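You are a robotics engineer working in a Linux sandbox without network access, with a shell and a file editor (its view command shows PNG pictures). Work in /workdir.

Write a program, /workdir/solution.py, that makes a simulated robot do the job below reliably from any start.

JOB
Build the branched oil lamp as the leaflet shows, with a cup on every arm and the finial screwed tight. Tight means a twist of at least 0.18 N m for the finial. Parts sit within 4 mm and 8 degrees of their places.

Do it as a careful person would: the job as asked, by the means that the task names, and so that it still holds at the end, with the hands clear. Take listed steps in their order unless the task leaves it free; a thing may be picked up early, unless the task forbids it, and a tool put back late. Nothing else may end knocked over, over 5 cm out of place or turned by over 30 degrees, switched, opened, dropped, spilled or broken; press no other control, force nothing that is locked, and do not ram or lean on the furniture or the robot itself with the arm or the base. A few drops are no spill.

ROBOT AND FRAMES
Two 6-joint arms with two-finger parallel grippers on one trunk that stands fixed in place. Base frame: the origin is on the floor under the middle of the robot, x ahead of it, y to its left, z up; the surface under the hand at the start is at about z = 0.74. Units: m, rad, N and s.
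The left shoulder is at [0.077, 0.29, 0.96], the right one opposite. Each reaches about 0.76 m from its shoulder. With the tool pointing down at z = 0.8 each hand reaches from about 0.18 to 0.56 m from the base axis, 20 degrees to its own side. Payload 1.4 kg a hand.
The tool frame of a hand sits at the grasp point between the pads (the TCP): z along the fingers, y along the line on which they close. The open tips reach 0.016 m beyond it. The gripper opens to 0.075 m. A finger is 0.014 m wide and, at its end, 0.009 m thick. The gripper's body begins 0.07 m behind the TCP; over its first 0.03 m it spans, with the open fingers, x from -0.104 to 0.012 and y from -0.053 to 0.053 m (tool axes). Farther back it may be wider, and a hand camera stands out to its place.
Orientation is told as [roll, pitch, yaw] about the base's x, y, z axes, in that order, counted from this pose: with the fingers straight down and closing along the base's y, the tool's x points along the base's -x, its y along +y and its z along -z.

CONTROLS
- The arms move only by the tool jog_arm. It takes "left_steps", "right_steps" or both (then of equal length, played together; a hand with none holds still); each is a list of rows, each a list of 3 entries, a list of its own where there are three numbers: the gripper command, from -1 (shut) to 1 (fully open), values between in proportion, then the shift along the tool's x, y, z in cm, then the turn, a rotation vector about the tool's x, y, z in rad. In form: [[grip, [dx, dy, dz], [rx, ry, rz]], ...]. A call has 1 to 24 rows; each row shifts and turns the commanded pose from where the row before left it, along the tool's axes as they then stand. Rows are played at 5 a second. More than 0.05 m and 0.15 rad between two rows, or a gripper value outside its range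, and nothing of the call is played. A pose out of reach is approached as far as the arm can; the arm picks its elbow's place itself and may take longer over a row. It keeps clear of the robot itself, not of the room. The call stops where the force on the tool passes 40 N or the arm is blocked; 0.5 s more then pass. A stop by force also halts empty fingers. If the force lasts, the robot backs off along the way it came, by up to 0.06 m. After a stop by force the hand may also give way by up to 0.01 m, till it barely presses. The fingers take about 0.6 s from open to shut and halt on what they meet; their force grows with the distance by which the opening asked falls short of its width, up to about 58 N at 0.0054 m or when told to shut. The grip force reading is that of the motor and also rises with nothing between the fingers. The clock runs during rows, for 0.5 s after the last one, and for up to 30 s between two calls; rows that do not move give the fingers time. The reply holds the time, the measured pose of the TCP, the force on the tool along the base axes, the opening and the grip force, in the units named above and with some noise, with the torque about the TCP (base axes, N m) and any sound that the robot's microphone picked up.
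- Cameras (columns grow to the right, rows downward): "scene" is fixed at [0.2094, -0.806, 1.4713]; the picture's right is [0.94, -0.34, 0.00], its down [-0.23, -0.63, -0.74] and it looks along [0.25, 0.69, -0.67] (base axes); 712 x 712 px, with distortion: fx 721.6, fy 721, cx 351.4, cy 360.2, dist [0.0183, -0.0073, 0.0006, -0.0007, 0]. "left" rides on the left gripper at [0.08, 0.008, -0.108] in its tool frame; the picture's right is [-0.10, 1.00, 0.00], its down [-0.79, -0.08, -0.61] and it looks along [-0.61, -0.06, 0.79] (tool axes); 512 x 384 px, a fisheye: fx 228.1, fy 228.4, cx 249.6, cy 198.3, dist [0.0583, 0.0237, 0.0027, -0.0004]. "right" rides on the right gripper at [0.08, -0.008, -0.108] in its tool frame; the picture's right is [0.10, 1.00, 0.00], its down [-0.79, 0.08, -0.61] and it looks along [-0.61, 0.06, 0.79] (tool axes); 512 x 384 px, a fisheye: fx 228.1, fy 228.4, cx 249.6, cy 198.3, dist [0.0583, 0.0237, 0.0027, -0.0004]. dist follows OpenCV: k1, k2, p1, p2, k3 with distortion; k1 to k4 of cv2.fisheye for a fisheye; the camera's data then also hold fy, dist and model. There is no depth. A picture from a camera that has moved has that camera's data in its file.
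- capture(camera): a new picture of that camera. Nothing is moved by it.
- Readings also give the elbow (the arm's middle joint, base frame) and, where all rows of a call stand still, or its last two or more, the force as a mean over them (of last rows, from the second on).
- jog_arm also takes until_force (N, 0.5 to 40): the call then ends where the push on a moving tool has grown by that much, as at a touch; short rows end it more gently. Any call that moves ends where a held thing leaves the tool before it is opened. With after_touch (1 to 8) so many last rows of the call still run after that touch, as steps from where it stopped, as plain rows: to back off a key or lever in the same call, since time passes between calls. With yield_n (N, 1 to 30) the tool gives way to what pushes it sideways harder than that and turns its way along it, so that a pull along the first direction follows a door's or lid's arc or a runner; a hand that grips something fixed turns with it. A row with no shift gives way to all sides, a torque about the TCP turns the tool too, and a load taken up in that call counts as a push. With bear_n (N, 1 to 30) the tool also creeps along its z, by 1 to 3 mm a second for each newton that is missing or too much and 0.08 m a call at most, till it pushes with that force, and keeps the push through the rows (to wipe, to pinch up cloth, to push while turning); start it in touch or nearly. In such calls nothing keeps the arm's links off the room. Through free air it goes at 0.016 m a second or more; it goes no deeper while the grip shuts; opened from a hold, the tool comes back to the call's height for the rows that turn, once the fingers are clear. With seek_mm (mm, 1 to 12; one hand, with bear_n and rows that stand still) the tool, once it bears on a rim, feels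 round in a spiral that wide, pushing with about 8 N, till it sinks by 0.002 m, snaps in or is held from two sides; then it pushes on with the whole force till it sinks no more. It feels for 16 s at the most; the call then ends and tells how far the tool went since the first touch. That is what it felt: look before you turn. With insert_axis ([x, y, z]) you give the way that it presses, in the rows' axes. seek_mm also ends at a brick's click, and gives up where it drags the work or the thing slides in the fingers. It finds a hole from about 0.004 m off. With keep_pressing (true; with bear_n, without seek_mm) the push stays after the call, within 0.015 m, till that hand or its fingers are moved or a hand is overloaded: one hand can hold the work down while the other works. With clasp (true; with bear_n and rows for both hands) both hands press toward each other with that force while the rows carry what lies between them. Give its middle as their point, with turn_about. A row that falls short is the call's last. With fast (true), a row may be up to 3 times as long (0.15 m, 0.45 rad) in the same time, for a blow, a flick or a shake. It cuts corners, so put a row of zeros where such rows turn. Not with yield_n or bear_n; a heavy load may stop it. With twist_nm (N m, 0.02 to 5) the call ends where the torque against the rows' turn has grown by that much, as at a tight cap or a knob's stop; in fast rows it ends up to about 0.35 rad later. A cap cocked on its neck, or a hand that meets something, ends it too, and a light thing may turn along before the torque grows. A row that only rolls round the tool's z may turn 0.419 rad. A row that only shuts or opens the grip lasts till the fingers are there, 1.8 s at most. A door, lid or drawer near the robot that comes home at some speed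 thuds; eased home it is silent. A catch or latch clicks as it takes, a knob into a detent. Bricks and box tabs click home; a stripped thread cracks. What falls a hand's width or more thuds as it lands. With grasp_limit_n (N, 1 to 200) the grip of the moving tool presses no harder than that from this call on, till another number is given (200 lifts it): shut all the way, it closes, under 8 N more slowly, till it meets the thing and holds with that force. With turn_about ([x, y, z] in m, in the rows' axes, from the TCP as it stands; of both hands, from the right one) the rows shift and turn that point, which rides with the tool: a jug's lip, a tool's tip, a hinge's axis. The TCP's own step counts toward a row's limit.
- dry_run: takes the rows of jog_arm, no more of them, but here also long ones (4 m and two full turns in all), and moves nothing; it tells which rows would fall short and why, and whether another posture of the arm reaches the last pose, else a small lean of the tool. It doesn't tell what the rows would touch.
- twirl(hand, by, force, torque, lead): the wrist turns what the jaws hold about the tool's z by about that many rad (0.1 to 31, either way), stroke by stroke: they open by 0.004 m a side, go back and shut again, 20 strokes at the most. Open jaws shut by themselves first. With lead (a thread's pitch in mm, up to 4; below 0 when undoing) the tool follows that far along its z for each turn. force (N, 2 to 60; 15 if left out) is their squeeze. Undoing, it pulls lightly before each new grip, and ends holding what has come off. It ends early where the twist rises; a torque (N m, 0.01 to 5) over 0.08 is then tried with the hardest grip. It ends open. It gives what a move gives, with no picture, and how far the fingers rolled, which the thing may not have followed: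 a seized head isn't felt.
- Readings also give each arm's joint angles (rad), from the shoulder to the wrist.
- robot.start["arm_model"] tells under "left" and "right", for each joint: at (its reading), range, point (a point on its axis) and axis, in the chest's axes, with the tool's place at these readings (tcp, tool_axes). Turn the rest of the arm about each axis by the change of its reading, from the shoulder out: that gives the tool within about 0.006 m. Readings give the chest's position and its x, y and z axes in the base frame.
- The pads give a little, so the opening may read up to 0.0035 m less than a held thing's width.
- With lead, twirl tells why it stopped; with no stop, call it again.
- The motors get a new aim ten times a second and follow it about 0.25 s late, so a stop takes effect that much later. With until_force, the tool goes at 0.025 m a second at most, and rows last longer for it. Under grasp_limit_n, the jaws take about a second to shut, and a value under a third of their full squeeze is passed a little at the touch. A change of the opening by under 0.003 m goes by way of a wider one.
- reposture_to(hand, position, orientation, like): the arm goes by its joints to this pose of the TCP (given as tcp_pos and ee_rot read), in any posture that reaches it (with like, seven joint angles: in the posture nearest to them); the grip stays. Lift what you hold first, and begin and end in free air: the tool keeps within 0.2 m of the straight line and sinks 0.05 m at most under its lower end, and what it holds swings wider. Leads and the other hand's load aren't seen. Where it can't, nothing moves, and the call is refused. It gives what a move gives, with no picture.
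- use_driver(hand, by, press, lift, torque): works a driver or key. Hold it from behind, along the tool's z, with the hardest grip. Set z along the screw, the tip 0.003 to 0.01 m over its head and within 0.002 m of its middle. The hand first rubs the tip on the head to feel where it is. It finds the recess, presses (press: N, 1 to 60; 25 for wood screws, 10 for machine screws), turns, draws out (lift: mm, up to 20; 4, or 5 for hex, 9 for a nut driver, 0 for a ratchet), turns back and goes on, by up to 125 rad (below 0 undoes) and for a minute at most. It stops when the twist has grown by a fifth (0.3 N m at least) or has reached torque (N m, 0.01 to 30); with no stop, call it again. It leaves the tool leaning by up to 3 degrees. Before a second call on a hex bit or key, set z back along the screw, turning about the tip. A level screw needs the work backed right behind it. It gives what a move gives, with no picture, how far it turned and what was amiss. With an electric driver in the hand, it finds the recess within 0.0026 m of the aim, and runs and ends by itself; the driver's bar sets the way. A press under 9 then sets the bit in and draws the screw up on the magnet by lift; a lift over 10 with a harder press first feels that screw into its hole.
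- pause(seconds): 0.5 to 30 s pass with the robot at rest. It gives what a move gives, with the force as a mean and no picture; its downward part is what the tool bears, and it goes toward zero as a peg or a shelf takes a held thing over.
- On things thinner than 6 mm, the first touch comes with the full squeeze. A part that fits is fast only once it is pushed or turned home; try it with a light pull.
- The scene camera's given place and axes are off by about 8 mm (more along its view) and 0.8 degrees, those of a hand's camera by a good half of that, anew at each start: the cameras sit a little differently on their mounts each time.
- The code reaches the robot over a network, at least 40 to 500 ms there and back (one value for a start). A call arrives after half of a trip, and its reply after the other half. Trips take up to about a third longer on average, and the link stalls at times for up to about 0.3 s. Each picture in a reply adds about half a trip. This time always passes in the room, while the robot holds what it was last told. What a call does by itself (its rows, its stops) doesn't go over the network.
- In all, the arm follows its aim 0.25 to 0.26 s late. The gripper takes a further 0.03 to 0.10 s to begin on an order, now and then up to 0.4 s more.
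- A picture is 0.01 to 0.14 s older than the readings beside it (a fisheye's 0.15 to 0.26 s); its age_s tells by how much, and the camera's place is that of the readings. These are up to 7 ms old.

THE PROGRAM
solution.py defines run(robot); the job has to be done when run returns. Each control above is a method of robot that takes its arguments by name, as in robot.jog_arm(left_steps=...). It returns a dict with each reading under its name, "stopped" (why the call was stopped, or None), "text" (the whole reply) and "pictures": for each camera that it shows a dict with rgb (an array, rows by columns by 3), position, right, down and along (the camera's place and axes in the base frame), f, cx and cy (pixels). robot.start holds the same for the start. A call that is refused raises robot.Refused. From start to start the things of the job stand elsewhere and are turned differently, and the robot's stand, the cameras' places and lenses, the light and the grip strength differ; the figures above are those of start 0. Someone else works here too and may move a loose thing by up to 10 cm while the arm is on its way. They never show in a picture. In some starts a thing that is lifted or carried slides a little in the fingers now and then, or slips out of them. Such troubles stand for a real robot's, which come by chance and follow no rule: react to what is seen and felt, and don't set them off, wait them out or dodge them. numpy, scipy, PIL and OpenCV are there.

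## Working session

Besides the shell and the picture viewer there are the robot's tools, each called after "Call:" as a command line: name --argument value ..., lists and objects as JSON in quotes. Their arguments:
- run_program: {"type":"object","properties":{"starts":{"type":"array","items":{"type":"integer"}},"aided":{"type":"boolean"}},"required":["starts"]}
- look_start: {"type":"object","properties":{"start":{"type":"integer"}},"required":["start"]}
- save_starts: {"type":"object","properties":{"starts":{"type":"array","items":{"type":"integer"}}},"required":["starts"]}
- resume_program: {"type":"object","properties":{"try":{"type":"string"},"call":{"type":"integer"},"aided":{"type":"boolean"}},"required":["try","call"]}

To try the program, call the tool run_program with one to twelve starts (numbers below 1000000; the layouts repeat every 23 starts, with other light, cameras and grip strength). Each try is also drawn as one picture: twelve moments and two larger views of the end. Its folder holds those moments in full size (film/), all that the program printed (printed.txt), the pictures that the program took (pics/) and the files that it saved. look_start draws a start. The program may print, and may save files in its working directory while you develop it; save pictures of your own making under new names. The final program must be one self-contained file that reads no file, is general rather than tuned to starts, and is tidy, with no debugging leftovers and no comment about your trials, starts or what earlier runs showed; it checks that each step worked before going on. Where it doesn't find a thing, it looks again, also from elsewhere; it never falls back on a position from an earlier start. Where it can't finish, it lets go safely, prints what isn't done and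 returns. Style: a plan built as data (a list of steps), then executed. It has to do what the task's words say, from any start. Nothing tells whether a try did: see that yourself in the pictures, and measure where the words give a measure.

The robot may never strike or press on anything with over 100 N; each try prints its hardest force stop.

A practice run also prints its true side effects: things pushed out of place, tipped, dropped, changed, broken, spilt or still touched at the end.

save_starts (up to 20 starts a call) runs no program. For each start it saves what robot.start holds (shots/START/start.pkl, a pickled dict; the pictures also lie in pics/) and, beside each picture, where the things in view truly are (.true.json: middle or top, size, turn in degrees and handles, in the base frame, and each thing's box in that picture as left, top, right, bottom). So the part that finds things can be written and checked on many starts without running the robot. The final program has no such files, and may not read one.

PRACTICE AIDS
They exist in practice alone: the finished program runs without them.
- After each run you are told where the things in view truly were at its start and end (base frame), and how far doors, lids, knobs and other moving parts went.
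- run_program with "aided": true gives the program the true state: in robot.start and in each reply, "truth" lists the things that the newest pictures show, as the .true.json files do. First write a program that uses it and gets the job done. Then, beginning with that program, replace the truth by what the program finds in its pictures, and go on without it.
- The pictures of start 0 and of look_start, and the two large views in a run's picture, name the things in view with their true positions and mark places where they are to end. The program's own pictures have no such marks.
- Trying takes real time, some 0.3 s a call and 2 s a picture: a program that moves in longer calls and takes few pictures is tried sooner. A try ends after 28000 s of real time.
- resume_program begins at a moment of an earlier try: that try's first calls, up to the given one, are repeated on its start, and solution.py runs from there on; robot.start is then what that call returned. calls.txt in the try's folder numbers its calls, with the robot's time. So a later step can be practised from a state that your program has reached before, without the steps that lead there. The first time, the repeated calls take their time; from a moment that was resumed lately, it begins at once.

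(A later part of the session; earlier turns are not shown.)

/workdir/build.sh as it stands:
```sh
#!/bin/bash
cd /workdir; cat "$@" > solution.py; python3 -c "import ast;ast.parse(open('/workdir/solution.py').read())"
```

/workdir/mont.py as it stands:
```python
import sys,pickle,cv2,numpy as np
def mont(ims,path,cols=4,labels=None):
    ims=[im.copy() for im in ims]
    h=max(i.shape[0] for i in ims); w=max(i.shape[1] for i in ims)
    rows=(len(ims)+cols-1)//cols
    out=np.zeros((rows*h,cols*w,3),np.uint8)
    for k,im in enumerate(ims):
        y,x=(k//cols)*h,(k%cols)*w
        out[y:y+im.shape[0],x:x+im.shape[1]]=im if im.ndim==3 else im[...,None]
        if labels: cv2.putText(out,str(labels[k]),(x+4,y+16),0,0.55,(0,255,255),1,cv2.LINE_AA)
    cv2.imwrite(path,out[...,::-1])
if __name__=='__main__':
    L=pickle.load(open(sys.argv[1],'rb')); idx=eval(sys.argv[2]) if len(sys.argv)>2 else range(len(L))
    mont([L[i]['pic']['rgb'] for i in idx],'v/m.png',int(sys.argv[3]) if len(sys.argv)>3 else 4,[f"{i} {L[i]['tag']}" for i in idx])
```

Call:
run_program --starts '[23,24,25,26,27,28,29,30,31,32,33,34]' --aided true

```text
start 23: the program ran to its end; ended at 101 s after 48 calls; force stops 0; side effects: none; picture: runs/008_start23/film.png
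truly, at the start (base frame, m): lamp foot middle [0.49, -0.04, 0.849], turned -90.0 degrees; drip dish middle [0.699, -0.294, 0.751], turned 126.0 degrees; short baluster middle [0.441, -0.484, 0.755], turned -53.0 degrees; cross hub middle [0.481, -0.2, 0.749], turned -50.0 degrees; long lamp arm middle [0.521, 0.146, 0.747], turned -10.0 degrees; oil cup middle [0.377, -0.016, 0.754], turned -92.0 degrees; long lamp arm middle [0.684, 0.34, 0.747], turned 108.0 degrees; oil cup middle [0.461, 0.231, 0.754], turned -161.0 degrees; long lamp arm middle [0.677, 0.215, 0.748], turned 133.0 degrees; oil cup middle [0.642, -0.082, 0.754], turned -145.0 degrees; long lamp arm middle [0.336, 0.092, 0.747], turned -26.0 degrees; oil cup middle [0.668, 0.058, 0.754], turned -154.0 degrees; tall baluster middle [0.416, -0.326, 0.77], turned 58.0 degrees; straight hub middle [0.362, -0.164, 0.749], turned -88.0 degrees; short lamp arm middle [0.542, 0.384, 0.766], turned -89.0 degrees; oil cup middle [0.668, 0.141, 0.754], turned 155.0 degrees
truly, at the end (base frame, m): lamp foot middle [0.49, -0.04, 0.849], turned -90.0 degrees; drip dish middle [0.699, -0.294, 0.751], turned 126.0 degrees; short baluster middle [0.441, -0.484, 0.755], turned -53.0 degrees; cross hub middle [0.481, -0.2, 0.749], turned -50.0 degrees; long lamp arm middle [0.521, 0.146, 0.747], turned -10.0 degrees; oil cup middle [0.377, -0.016, 0.754], turned -92.0 degrees; long lamp arm middle [0.684, 0.34, 0.747], turned 108.0 degrees; oil cup middle [0.461, 0.231, 0.754], turned -161.0 degrees; long lamp arm middle [0.677, 0.215, 0.748], turned 133.0 degrees; oil cup middle [0.642, -0.082, 0.754], turned -145.0 degrees; long lamp arm middle [0.336, 0.092, 0.747], turned -26.0 degrees; oil cup middle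 [0.668, 0.058, 0.754], turned -154.0 degrees; tall baluster middle [0.416, -0.326, 0.77], turned 58.0 degrees; straight hub middle [0.362, -0.164, 0.749], turned -88.0 degrees; short lamp arm middle [0.542, 0.384, 0.766], turned -89.0 degrees; oil cup middle [0.668, 0.141, 0.754], turned 155.0 degrees

start 24: the program ran to its end; ended at 93 s after 48 calls; force stops 0; side effects: none; picture: runs/008_start24/film.png
truly, at the start (base frame, m): lamp foot middle [0.44, -0.14, 0.849], turned -90.0 degrees; drip dish middle [0.627, -0.325, 0.751], turned -115.0 degrees; short baluster middle [0.643, -0.158, 0.755], turned 70.0 degrees; cross hub middle [0.3, -0.182, 0.749], turned 168.0 degrees; long lamp arm middle [0.321, 0.376, 0.747], turned -8.0 degrees; oil cup middle [0.315, -0.029, 0.754], turned 34.0 degrees; long lamp arm middle [0.445, 0.028, 0.747], turned 88.0 degrees; oil cup middle [0.368, 0.054, 0.754], turned -140.0 degrees; long lamp arm middle [0.626, 0.013, 0.748], turned 88.0 degrees; oil cup middle [0.489, -0.296, 0.754], turned -36.0 degrees; long lamp arm middle [0.413, 0.226, 0.769], turned 88.0 degrees; oil cup middle [0.574, -0.15, 0.754], turned -69.0 degrees; tall baluster middle [0.361, -0.415, 0.77], turned 123.0 degrees; straight hub middle [0.335, -0.362, 0.749], turned -179.0 degrees; short lamp arm middle [0.453, 0.206, 0.77], turned 88.0 degrees; oil cup middle [0.53, 0.009, 0.754], turned 58.0 degrees
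truly, at the end (base frame, m): lamp foot middle [0.44, -0.14, 0.849], turned -90.0 degrees; drip dish middle [0.627, -0.325, 0.751], turned -115.0 degrees; short baluster middle [0.643, -0.158, 0.755], turned 70.0 degrees; cross hub middle [0.3, -0.182, 0.749], turned 168.0 degrees; long lamp arm middle [0.321, 0.376, 0.747], turned -8.0 degrees; oil cup middle [0.315, -0.029, 0.754], turned 34.0 degrees; long lamp arm middle [0.445, 0.028, 0.747], turned 88.0 degrees; oil cup middle [0.368, 0.054, 0.754], turned -140.0 degrees; long lamp arm middle [0.626, 0.013, 0.748], turned 88.0 degrees; oil cup middle [0.489, -0.296, 0.754], turned -36.0 degrees; long lamp arm middle [0.413, 0.226, 0.769], turned 88.0 degrees; oil cup middle [0.574, -0.15, 0.754], turned -69.0 degrees; tall baluster middle [0.361, -0.415, 0.77], turned 123.0 degrees; straight hub middle [0.335, -0.362, 0.749], turned -179.0 degrees; short lamp arm middle [0.453, 0.206, 0.77], turned 88.0 degrees; oil cup middle [0.53, 0.009, 0.754], turned 58.0 degrees

start 25: the program ran to its end; ended at 89 s after 49 calls; force stops 0; side effects: none; picture: runs/008_start25/film.png
truly, at the start (base frame, m): lamp foot middle [0.362, -0.101, 0.849], turned -87.0 degrees; drip dish middle [0.554, -0.332, 0.751], turned 58.0 degrees; short baluster middle [0.314, -0.243, 0.755], turned 55.0 degrees; cross hub middle [0.318, -0.412, 0.749], turned 168.0 degrees; long lamp arm middle [0.283, 0.074, 0.747], turned -122.0 degrees; oil cup middle [0.445, 0.053, 0.754], turned 115.0 degrees; long lamp arm middle [0.203, 0.229, 0.74], turned -9.0 degrees; oil cup middle [0.593, 0.335, 0.754], turned 13.0 degrees; long lamp arm middle [0.304, 0.419, 0.748], turned -3.0 degrees; oil cup middle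 [0.503, -0.182, 0.754], turned 4.0 degrees; long lamp arm middle [0.583, 0.21, 0.747], turned -170.0 degrees; oil cup middle [0.275, 0.142, 0.754], turned -179.0 degrees; tall baluster middle [0.586, -0.115, 0.77], turned 108.0 degrees; straight hub middle [0.285, -0.543, 0.749], turned 158.0 degrees; short lamp arm middle [0.601, 0.061, 0.747], turned -122.0 degrees; oil cup middle [0.439, 0.138, 0.754], turned -168.0 degrees
truly, at the end (base frame, m): lamp foot middle [0.362, -0.101, 0.849], turned -87.0 degrees; drip dish middle [0.554, -0.332, 0.751], turned 58.0 degrees; short baluster middle [0.314, -0.243, 0.755], turned 55.0 degrees; cross hub middle [0.318, -0.412, 0.749], turned 168.0 degrees; long lamp arm middle [0.283, 0.074, 0.747], turned -122.0 degrees; oil cup middle [0.445, 0.053, 0.754], turned 115.0 degrees; long lamp arm middle [0.203, 0.229, 0.74], turned -9.0 degrees; oil cup middle [0.593, 0.335, 0.754], turned 13.0 degrees; long lamp arm middle [0.304, 0.419, 0.748], turned -3.0 degrees; oil cup middle [0.503, -0.182, 0.754], turned 4.0 degrees; long lamp arm middle [0.583, 0.21, 0.747], turned -170.0 degrees; oil cup middle [0.275, 0.142, 0.754], turned -179.0 degrees; tall baluster middle [0.586, -0.115, 0.77], turned 108.0 degrees; straight hub middle [0.285, -0.543, 0.749], turned 158.0 degrees; short lamp arm middle [0.601, 0.061, 0.747], turned -122.0 degrees; oil cup middle [0.439, 0.138, 0.754], turned -168.0 degrees

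start 26: the program ran to its end; ended at 86 s after 48 calls; force stops 0; side effects: none; picture: runs/008_start26/film.png
truly, at the start (base frame, m): lamp foot middle [0.395, -0.114, 0.849], turned 152.0 degrees; drip dish middle [0.586, -0.287, 0.751], turned 76.0 degrees; short baluster middle [0.583, -0.167, 0.755], turned 65.0 degrees; cross hub middle [0.485, -0.563, 0.749], turned 38.0 degrees; long lamp arm middle [0.349, 0.231, 0.747], turned 101.0 degrees; oil cup middle [0.536, -0.017, 0.754], turned -11.0 degrees; long lamp arm middle [0.418, 0.295, 0.769], turned 96.0 degrees; oil cup middle [0.383, 0.072, 0.754], turned 163.0 degrees; long lamp arm middle [0.628, 0.147, 0.747], turned 64.0 degrees; oil cup middle [0.655, -0.086, 0.754], turned 14.0 degrees; long lamp arm middle [0.659, 0.008, 0.748], turned 55.0 degrees; oil cup middle [0.473, 0.062, 0.754], turned -150.0 degrees; tall baluster middle [0.347, -0.424, 0.77], turned -124.0 degrees; straight hub middle [0.617, -0.458, 0.749], turned 96.0 degrees; short lamp arm middle [0.353, 0.414, 0.747], turned -115.0 degrees; oil cup middle [0.654, 0.329, 0.754], turned 111.0 degrees
truly, at the end (base frame, m): lamp foot middle [0.395, -0.114, 0.849], turned 152.0 degrees; drip dish middle [0.586, -0.287, 0.751], turned 76.0 degrees; short baluster middle [0.583, -0.167, 0.755], turned 65.0 degrees; cross hub middle [0.485, -0.563, 0.749], turned 38.0 degrees; long lamp arm middle [0.349, 0.231, 0.747], turned 101.0 degrees; oil cup middle [0.536, -0.017, 0.754], turned -11.0 degrees; long lamp arm middle [0.418, 0.295, 0.769], turned 96.0 degrees; oil cup middle [0.383, 0.072, 0.754], turned 163.0 degrees; long lamp arm middle [0.628, 0.147, 0.747], turned 64.0 degrees; oil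 cup middle [0.655, -0.086, 0.754], turned 14.0 degrees; long lamp arm middle [0.659, 0.008, 0.748], turned 55.0 degrees; oil cup middle [0.473, 0.062, 0.754], turned -150.0 degrees; tall baluster middle [0.347, -0.424, 0.77], turned -124.0 degrees; straight hub middle [0.617, -0.458, 0.749], turned 96.0 degrees; short lamp arm middle [0.353, 0.414, 0.747], turned -115.0 degrees; oil cup middle [0.654, 0.329, 0.754], turned 111.0 degrees

start 27: the program crashed; ended at 95 s after 48 calls; force stops 0; side effects: none; picture: runs/008_start27/film.png
truly, at the start (base frame, m): lamp foot middle [0.527, 0.03, 0.849], turned -106.0 degrees; drip dish middle [0.703, -0.151, 0.751], turned 105.0 degrees; short baluster middle [0.362, -0.207, 0.755], turned 133.0 degrees; cross hub middle [0.734, -0.363, 0.749], turned -1.0 degrees; long lamp arm middle [0.374, 0.408, 0.769], turned 91.0 degrees; oil cup middle [0.543, 0.159, 0.754], turned 173.0 degrees; long lamp arm middle [0.414, 0.409, 0.769], turned 91.0 degrees; oil cup middle [0.63, 0.196, 0.754], turned -112.0 degrees; long lamp arm middle [0.454, 0.409, 0.769], turned 91.0 degrees; oil cup middle [0.337, 0.143, 0.754], turned 97.0 degrees; long lamp arm middle [0.592, 0.285, 0.747], turned 10.0 degrees; oil cup middle [0.487, 0.239, 0.754], turned -6.0 degrees; tall baluster middle [0.457, -0.15, 0.77], turned -58.0 degrees; straight hub middle [0.373, -0.063, 0.749], turned 19.0 degrees; short lamp arm middle [0.412, 0.24, 0.747], turned 6.0 degrees; oil cup middle [0.364, 0.055, 0.754], turned -108.0 degrees
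truly, at the end (base frame, m): lamp foot middle [0.527, 0.03, 0.849], turned -106.0 degrees; drip dish middle [0.703, -0.151, 0.751], turned 105.0 degrees; short baluster middle [0.362, -0.207, 0.755], turned 133.0 degrees; cross hub middle [0.734, -0.363, 0.749], turned -1.0 degrees; long lamp arm middle [0.374, 0.408, 0.769], turned 91.0 degrees; oil cup middle [0.543, 0.159, 0.754], turned 173.0 degrees; long lamp arm middle [0.414, 0.409, 0.769], turned 91.0 degrees; oil cup middle [0.63, 0.196, 0.754], turned -112.0 degrees; long lamp arm middle [0.454, 0.409, 0.769], turned 91.0 degrees; oil cup middle [0.337, 0.143, 0.754], turned 97.0 degrees; long lamp arm middle [0.592, 0.285, 0.747], turned 10.0 degrees; oil cup middle [0.487, 0.239, 0.754], turned -6.0 degrees; tall baluster middle [0.457, -0.15, 0.77], turned -58.0 degrees; straight hub middle [0.373, -0.063, 0.749], turned 19.0 degrees; short lamp arm middle [0.412, 0.24, 0.747], turned 6.0 degrees; oil cup middle [0.364, 0.055, 0.754], turned -108.0 degrees
Traceback (most recent call last):
  File "solution.py", line 1133, in run
    with contextlib.redirect_stdout(f): hands,eyes,views=begin(robot)
                                                         ~~~~~^^^^^^^
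  File "solution.py", line 1124, in begin
    placed=eyes.chart(views); print('chart',time.time()-t0,len(placed),len(views))
  File "solution.py", line 1058, in chart
    raise Trouble('the pictures of the table do not fit together')
<run_path>.Trouble: the pictures of the table do not fit together

start 28: the program ran to its end; ended at 88 s after 48 calls; force stops 0; side effects: none; picture: runs/008_start28/film.png
truly, at the start (base frame, m): lamp foot middle [0.543, -0.008, 0.849], turned -147.0 degrees; drip dish middle [0.591, -0.283, 0.751], turned 33.0 degrees; short baluster middle [0.403, -0.077, 0.755], turned -14.0 degrees; cross hub middle [0.534, -0.436, 0.749], turned -172.0 degrees; long lamp arm middle [0.341, 0.304, 0.747], turned 117.0 degrees; oil cup middle [0.379, -0.162, 0.754], turned 14.0 degrees; long lamp arm middle [0.354, 0.239, 0.747], turned -17.0 degrees; oil cup middle [0.315, -0.021, 0.754], turned 89.0 degrees; long lamp arm middle [0.403, 0.456, 0.748], turned 54.0 degrees; oil cup middle [0.51, 0.16, 0.754], turned -98.0 degrees; long lamp arm middle [0.656, 0.19, 0.747], turned 55.0 degrees; oil cup middle [0.675, 0.318, 0.754], turned 154.0 degrees; tall baluster middle [0.661, -0.453, 0.77], turned -77.0 degrees; straight hub middle [0.412, -0.385, 0.749], turned 98.0 degrees; short lamp arm middle [0.608, 0.137, 0.747], turned 164.0 degrees; oil cup middle [0.62, -0.153, 0.754], turned -18.0 degrees
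truly, at the end (base frame, m): lamp foot middle [0.543, -0.008, 0.849], turned -147.0 degrees; drip dish middle [0.591, -0.283, 0.751], turned 33.0 degrees; short baluster middle [0.403, -0.077, 0.755], turned -14.0 degrees; cross hub middle [0.534, -0.436, 0.749], turned -172.0 degrees; long lamp arm middle [0.341, 0.304, 0.747], turned 117.0 degrees; oil cup middle [0.379, -0.162, 0.754], turned 14.0 degrees; long lamp arm middle [0.354, 0.239, 0.747], turned -17.0 degrees; oil cup middle [0.315, -0.021, 0.754], turned 89.0 degrees; long lamp arm middle [0.403, 0.456, 0.748], turned 54.0 degrees; oil cup middle [0.51, 0.16, 0.754], turned -98.0 degrees; long lamp arm middle [0.656, 0.19, 0.747], turned 55.0 degrees; oil cup middle [0.675, 0.318, 0.754], turned 154.0 degrees; tall baluster middle [0.661, -0.453, 0.77], turned -77.0 degrees; straight hub middle [0.412, -0.385, 0.749], turned 98.0 degrees; short lamp arm middle [0.608, 0.137, 0.747], turned 164.0 degrees; oil cup middle [0.62, -0.153, 0.754], turned -18.0 degrees

start 29: the program ran to its end; ended at 89 s after 48 calls; force stops 0; side effects: none; picture: runs/008_start29/film.png
truly, at the start (base frame, m): lamp foot middle [0.438, -0.133, 0.849], turned -66.0 degrees; drip dish middle [0.69, -0.317, 0.751], turned -65.0 degrees; short baluster middle [0.448, -0.581, 0.755], turned -71.0 degrees; cross hub middle [0.463, -0.405, 0.749], turned 4.0 degrees; long lamp arm middle [0.633, 0.363, 0.747], turned -36.0 degrees; oil cup middle [0.484, 0.011, 0.754], turned 30.0 degrees; long lamp arm middle [0.386, 0.43, 0.747], turned -42.0 degrees; oil cup middle [0.363, 0.118, 0.754], turned 34.0 degrees; long lamp arm middle [0.621, -0.078, 0.748], turned 30.0 degrees; oil cup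 middle [0.592, 0.12, 0.754], turned 69.0 degrees; long lamp arm middle [0.349, 0.218, 0.747], turned 123.0 degrees; oil cup middle [0.333, 0.01, 0.754], turned 176.0 degrees; tall baluster middle [0.354, -0.344, 0.77], turned 79.0 degrees; straight hub middle [0.344, -0.41, 0.749], turned 138.0 degrees; short lamp arm middle [0.513, 0.098, 0.747], turned 178.0 degrees; oil cup middle [0.401, 0.017, 0.754], turned 30.0 degrees
truly, at the end (base frame, m): lamp foot middle [0.438, -0.133, 0.849], turned -66.0 degrees; drip dish middle [0.69, -0.317, 0.751], turned -65.0 degrees; short baluster middle [0.448, -0.581, 0.755], turned -71.0 degrees; cross hub middle [0.463, -0.405, 0.749], turned 4.0 degrees; long lamp arm middle [0.633, 0.363, 0.747], turned -36.0 degrees; oil cup middle [0.484, 0.011, 0.754], turned 30.0 degrees; long lamp arm middle [0.386, 0.43, 0.747], turned -42.0 degrees; oil cup middle [0.363, 0.118, 0.754], turned 34.0 degrees; long lamp arm middle [0.621, -0.078, 0.748], turned 30.0 degrees; oil cup middle [0.592, 0.12, 0.754], turned 69.0 degrees; long lamp arm middle [0.349, 0.218, 0.747], turned 123.0 degrees; oil cup middle [0.333, 0.01, 0.754], turned 176.0 degrees; tall baluster middle [0.354, -0.344, 0.77], turned 79.0 degrees; straight hub middle [0.344, -0.41, 0.749], turned 138.0 degrees; short lamp arm middle [0.513, 0.098, 0.747], turned 178.0 degrees; oil cup middle [0.401, 0.017, 0.754], turned 30.0 degrees

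start 30: the program ran to its end; ended at 90 s after 48 calls; force stops 0; side effects: none; picture: runs/008_start30/film.png
truly, at the start (base frame, m): lamp foot middle [0.324, -0.118, 0.849], turned -80.0 degrees; drip dish middle [0.614, -0.269, 0.751], turned 72.0 degrees; short baluster middle [0.283, -0.429, 0.755], turned 166.0 degrees; cross hub middle [0.657, -0.503, 0.749], turned 69.0 degrees; long lamp arm middle [0.308, 0.106, 0.747], turned 130.0 degrees; oil cup middle [0.401, 0.035, 0.754], turned 58.0 degrees; long lamp arm middle [0.466, 0.117, 0.747], turned -158.0 degrees; oil cup middle [0.606, -0.066, 0.754], turned -84.0 degrees; long lamp arm middle [0.43, 0.363, 0.753], turned -6.0 degrees; oil cup middle [0.269, 0.296, 0.754], turned 76.0 degrees; long lamp arm middle [0.588, 0.262, 0.748], turned 98.0 degrees; oil cup middle [0.496, -0.18, 0.754], turned 19.0 degrees; tall baluster middle [0.484, -0.275, 0.77], turned 5.0 degrees; straight hub middle [0.325, -0.31, 0.749], turned -134.0 degrees; short lamp arm middle [0.64, 0.142, 0.747], turned 176.0 degrees; oil cup middle [0.605, -0.148, 0.754], turned 18.0 degrees
truly, at the end (base frame, m): lamp foot middle [0.324, -0.118, 0.849], turned -80.0 degrees; drip dish middle [0.614, -0.269, 0.751], turned 72.0 degrees; short baluster middle [0.283, -0.429, 0.755], turned 166.0 degrees; cross hub middle [0.657, -0.503, 0.749], turned 69.0 degrees; long lamp arm middle [0.308, 0.106, 0.747], turned 130.0 degrees; oil cup middle [0.401, 0.035, 0.754], turned 58.0 degrees; long lamp arm middle [0.466, 0.117, 0.747], turned -158.0 degrees; oil cup middle [0.606, -0.066, 0.754], turned -84.0 degrees; long lamp arm middle [0.43, 0.363, 0.753], turned -6.0 degrees; oil cup middle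 [0.269, 0.296, 0.754], turned 76.0 degrees; long lamp arm middle [0.588, 0.262, 0.748], turned 98.0 degrees; oil cup middle [0.496, -0.18, 0.754], turned 19.0 degrees; tall baluster middle [0.484, -0.275, 0.77], turned 5.0 degrees; straight hub middle [0.325, -0.31, 0.749], turned -134.0 degrees; oil cup middle [0.605, -0.148, 0.754], turned 18.0 degrees; short lamp arm middle [0.594, 0.072, 0.747], turned -92.0 degrees

start 31: the program ran to its end; ended at 100 s after 48 calls; force stops 0; side effects: none; picture: runs/008_start31/film.png
truly, at the start (base frame, m): lamp foot middle [0.342, -0.154, 0.849], turned -94.0 degrees; drip dish middle [0.528, -0.263, 0.751], turned 159.0 degrees; short baluster middle [0.465, -0.137, 0.755], turned -165.0 degrees; cross hub middle [0.384, -0.334, 0.749], turned 129.0 degrees; long lamp arm middle [0.297, 0.283, 0.766], turned 62.0 degrees; oil cup middle [0.34, -0.021, 0.754], turned -57.0 degrees; long lamp arm middle [0.567, 0.052, 0.747], turned 118.0 degrees; oil cup middle [0.315, 0.053, 0.754], turned -21.0 degrees; long lamp arm middle [0.576, 0.385, 0.747], turned -134.0 degrees; oil cup middle [0.415, -0.006, 0.754], turned -103.0 degrees; long lamp arm middle [0.555, 0.168, 0.748], turned 0.0 degrees; oil cup middle [0.416, 0.064, 0.754], turned -75.0 degrees; tall baluster middle [0.291, -0.438, 0.77], turned -2.0 degrees; straight hub middle [0.379, -0.457, 0.749], turned 171.0 degrees; short lamp arm middle [0.551, -0.058, 0.747], turned -162.0 degrees; oil cup middle [0.313, 0.172, 0.754], turned 169.0 degrees
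truly, at the end (base frame, m): lamp foot middle [0.342, -0.154, 0.849], turned -94.0 degrees; drip dish middle [0.528, -0.263, 0.751], turned 159.0 degrees; short baluster middle [0.465, -0.137, 0.755], turned -165.0 degrees; cross hub middle [0.384, -0.334, 0.749], turned 129.0 degrees; long lamp arm middle [0.297, 0.283, 0.766], turned 62.0 degrees; oil cup middle [0.34, -0.021, 0.754], turned -57.0 degrees; long lamp arm middle [0.567, 0.052, 0.747], turned 118.0 degrees; oil cup middle [0.315, 0.053, 0.754], turned -21.0 degrees; long lamp arm middle [0.576, 0.385, 0.747], turned -134.0 degrees; oil cup middle [0.415, -0.006, 0.754], turned -103.0 degrees; long lamp arm middle [0.555, 0.168, 0.748], turned 0.0 degrees; oil cup middle [0.416, 0.064, 0.754], turned -75.0 degrees; tall baluster middle [0.291, -0.438, 0.77], turned -2.0 degrees; straight hub middle [0.379, -0.457, 0.749], turned 171.0 degrees; short lamp arm middle [0.551, -0.058, 0.747], turned -162.0 degrees; oil cup middle [0.313, 0.172, 0.754], turned 169.0 degrees

start 32: the program ran to its end; ended at 99 s after 48 calls; force stops 0; side effects: none; picture: runs/008_start32/film.png
truly, at the start (base frame, m): lamp foot middle [0.338, -0.194, 0.849], turned -125.0 degrees; drip dish middle [0.7, -0.514, 0.751], turned 23.0 degrees; short baluster middle [0.449, -0.401, 0.755], turned 127.0 degrees; cross hub middle [0.388, -0.686, 0.749], turned -7.0 degrees; long lamp arm middle [0.648, 0.082, 0.749], turned -14.0 degrees; oil cup middle [0.443, -0.003, 0.754], turned 171.0 degrees; long lamp arm middle [0.632, -0.193, 0.747], turned -73.0 degrees; oil cup middle [0.303, -0.018, 0.754], turned 174.0 degrees; long lamp arm middle [0.276, 0.074, 0.748], turned 82.0 degrees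; oil cup middle [0.48, -0.259, 0.754], turned 177.0 degrees; long lamp arm middle [0.645, 0.034, 0.747], turned -65.0 degrees; oil cup middle [0.541, -0.087, 0.754], turned -104.0 degrees; tall baluster middle [0.594, -0.382, 0.77], turned 100.0 degrees; straight hub middle [0.349, -0.368, 0.749], turned 0.0 degrees; short lamp arm middle [0.293, 0.192, 0.747], turned 101.0 degrees; oil cup middle [0.553, -0.195, 0.754], turned 112.0 degrees
truly, at the end (base frame, m): lamp foot middle [0.338, -0.194, 0.849], turned -125.0 degrees; drip dish middle [0.7, -0.514, 0.751], turned 23.0 degrees; short baluster middle [0.449, -0.401, 0.755], turned 127.0 degrees; cross hub middle [0.388, -0.686, 0.749], turned -7.0 degrees; long lamp arm middle [0.648, 0.082, 0.749], turned -14.0 degrees; oil cup middle [0.443, -0.003, 0.754], turned 171.0 degrees; long lamp arm middle [0.632, -0.193, 0.747], turned -73.0 degrees; oil cup middle [0.303, -0.018, 0.754], turned 174.0 degrees; long lamp arm middle [0.276, 0.074, 0.748], turned 82.0 degrees; oil cup middle [0.48, -0.259, 0.754], turned 177.0 degrees; long lamp arm middle [0.645, 0.034, 0.747], turned -65.0 degrees; oil cup middle [0.541, -0.087, 0.754], turned -104.0 degrees; tall baluster middle [0.594, -0.382, 0.77], turned 100.0 degrees; straight hub middle [0.349, -0.368, 0.749], turned 0.0 degrees; short lamp arm middle [0.293, 0.192, 0.747], turned 101.0 degrees; oil cup middle [0.553, -0.195, 0.754], turned 112.0 degrees

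start 33: the program ran to its end; ended at 90 s after 48 calls; force stops 0; side effects: none; picture: runs/008_start33/film.png
truly, at the start (base frame, m): lamp foot middle [0.375, -0.133, 0.849], turned -84.0 degrees; drip dish middle [0.681, -0.097, 0.751], turned -56.0 degrees; short baluster middle [0.427, -0.009, 0.755], turned -47.0 degrees; cross hub middle [0.227, -0.07, 0.749], turned -131.0 degrees; long lamp arm middle [0.361, 0.248, 0.747], turned -114.0 degrees; oil cup middle [0.336, 0.103, 0.754], turned -155.0 degrees; long lamp arm middle [0.565, 0.249, 0.747], turned -48.0 degrees; oil cup middle [0.23, 0.112, 0.754], turned 5.0 degrees; long lamp arm middle [0.581, 0.408, 0.748], turned -177.0 degrees; oil cup middle [0.566, 0.126, 0.754], turned 112.0 degrees; long lamp arm middle [0.4, 0.431, 0.769], turned 83.0 degrees; oil cup middle [0.493, 0.193, 0.754], turned 154.0 degrees; tall baluster middle [0.433, -0.352, 0.77], turned -135.0 degrees; straight hub middle [0.332, -0.315, 0.749], turned -139.0 degrees; short lamp arm middle [0.441, 0.084, 0.747], turned -163.0 degrees; oil cup middle [0.291, 0.016, 0.754], turned 109.0 degrees
truly, at the end (base frame, m): lamp foot middle [0.375, -0.133, 0.849], turned -84.0 degrees; drip dish middle [0.681, -0.097, 0.751], turned -56.0 degrees; short baluster middle [0.427, -0.009, 0.755], turned -47.0 degrees; cross hub middle [0.227, -0.07, 0.749], turned -131.0 degrees; long lamp arm middle [0.361, 0.248, 0.747], turned -114.0 degrees; oil cup middle [0.336, 0.103, 0.754], turned -155.0 degrees; long lamp arm middle [0.565, 0.249, 0.747], turned -48.0 degrees; oil cup middle [0.23, 0.112, 0.754], turned 5.0 degrees; long lamp arm middle [0.581, 0.408, 0.748], turned -177.0 degrees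; oil cup middle [0.566, 0.126, 0.754], turned 112.0 degrees; long lamp arm middle [0.4, 0.431, 0.769], turned 83.0 degrees; oil cup middle [0.493, 0.193, 0.754], turned 154.0 degrees; tall baluster middle [0.433, -0.352, 0.77], turned -135.0 degrees; straight hub middle [0.332, -0.315, 0.749], turned -139.0 degrees; short lamp arm middle [0.441, 0.084, 0.747], turned -163.0 degrees; oil cup middle [0.291, 0.016, 0.754], turned 109.0 degrees

start 34: the program ran to its end; ended at 109 s after 48 calls; force stops 0; side effects: none; picture: runs/008_start34/film.png
truly, at the start (base frame, m): lamp foot middle [0.399, -0.139, 0.849], turned -50.0 degrees; drip dish middle [0.672, -0.244, 0.751], turned -149.0 degrees; short baluster middle [0.48, -0.486, 0.755], turned 129.0 degrees; cross hub middle [0.469, -0.325, 0.749], turned 131.0 degrees; long lamp arm middle [0.422, 0.43, 0.753], turned 65.0 degrees; oil cup middle [0.555, -0.026, 0.754], turned 48.0 degrees; long lamp arm middle [0.547, 0.222, 0.747], turned -170.0 degrees; oil cup middle [0.662, 0.189, 0.754], turned -28.0 degrees; long lamp arm middle [0.468, 0.183, 0.753], turned -93.0 degrees; oil cup middle [0.354, 0.068, 0.754], turned -52.0 degrees; long lamp arm middle [0.667, 0.078, 0.748], turned -43.0 degrees; oil cup middle [0.555, 0.047, 0.754], turned -40.0 degrees; tall baluster middle [0.396, -0.424, 0.77], turned -165.0 degrees; straight hub middle [0.55, -0.49, 0.749], turned -71.0 degrees; short lamp arm middle [0.571, 0.131, 0.747], turned 98.0 degrees; oil cup middle [0.586, -0.111, 0.754], turned 80.0 degrees
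truly, at the end (base frame, m): lamp foot middle [0.399, -0.139, 0.849], turned -50.0 degrees; drip dish middle [0.672, -0.244, 0.751], turned -149.0 degrees; short baluster middle [0.48, -0.486, 0.755], turned 129.0 degrees; cross hub middle [0.469, -0.325, 0.749], turned 131.0 degrees; long lamp arm middle [0.422, 0.43, 0.753], turned 65.0 degrees; oil cup middle [0.555, -0.026, 0.754], turned 48.0 degrees; long lamp arm middle [0.547, 0.222, 0.747], turned -170.0 degrees; oil cup middle [0.662, 0.189, 0.754], turned -28.0 degrees; long lamp arm middle [0.468, 0.183, 0.753], turned -93.0 degrees; oil cup middle [0.354, 0.068, 0.754], turned -52.0 degrees; long lamp arm middle [0.667, 0.078, 0.748], turned -43.0 degrees; oil cup middle [0.555, 0.047, 0.754], turned -40.0 degrees; tall baluster middle [0.396, -0.424, 0.77], turned -165.0 degrees; straight hub middle [0.55, -0.49, 0.749], turned -71.0 degrees; short lamp arm middle [0.571, 0.131, 0.747], turned 98.0 degrees; oil cup middle [0.586, -0.111, 0.754], turned 80.0 degrees
```

```bash
cd /workdir; ls; wc -l src/*.py; cat mk.sh; cat dev.py; cat lg.py
```

```text
build.sh
crops.py
dev.py
dim.py
exp
lg.py
mk.sh
mock.py
mont.py
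pics
runs
s10.py
s11.py
s12.py
s13.py
s14.py
s15.py
s7.py
s8.py
s9.py
shots
solution.py
src
start0
study1.py
study2.py
study3.py
study4.py
study5.py
study6.py
v
   58 src/body.py
  146 src/cam.py
   87 src/eyes.py
  116 src/fit.py
  131 src/hand.py
   11 src/head.py
  138 src/kin.py
   55 src/parts.py
  140 src/shape.py
  219 src/table.py
 1101 total
#!/bin/bash
cd /workdir; f=""; for m in ${MODS:-head kin cam table shape fit body hand parts eyes}; do f="$f src/$m.py"; done; ./build.sh $f "$@"
import sys,pickle,json,time,os
sys.path.insert(0,'/workdir')
for f in os.environ.get('MODS','head kin cam table shape fit body hand parts eyes').split():
    exec(compile(open(f'/workdir/src/{f}.py').read(),f'/workdir/src/{f}.py','exec'))
from mont import mont
np.set_printoptions(precision=4,suppress=True,linewidth=170)
U=np.array([1000]*3+[57.3]*3)
exec(open('/workdir/lg.py').read())
def mkview(e):
    d=e['view']; f,c,k=d['lens']
    v=View(dict(rgb=d['rgb'],f=f[0],fy=f[1],cx=c[0],cy=c[1],dist=k,model='fisheye'),d['at'],e['side']); v.information=d['information']; v.q,v.way=d['q'],d['way']
    v.hidden=np.unpackbits(d['hidden']).reshape(384,512).astype(bool); v.located=d['located']; v.e=e; v.tag=e['tag']; return v
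def loadlog(p):
    D=pickle.load(open(p if p.endswith('pkl') else p+'/log.pkl','rb')); return [mkview(e) for e in D['log']],D
```

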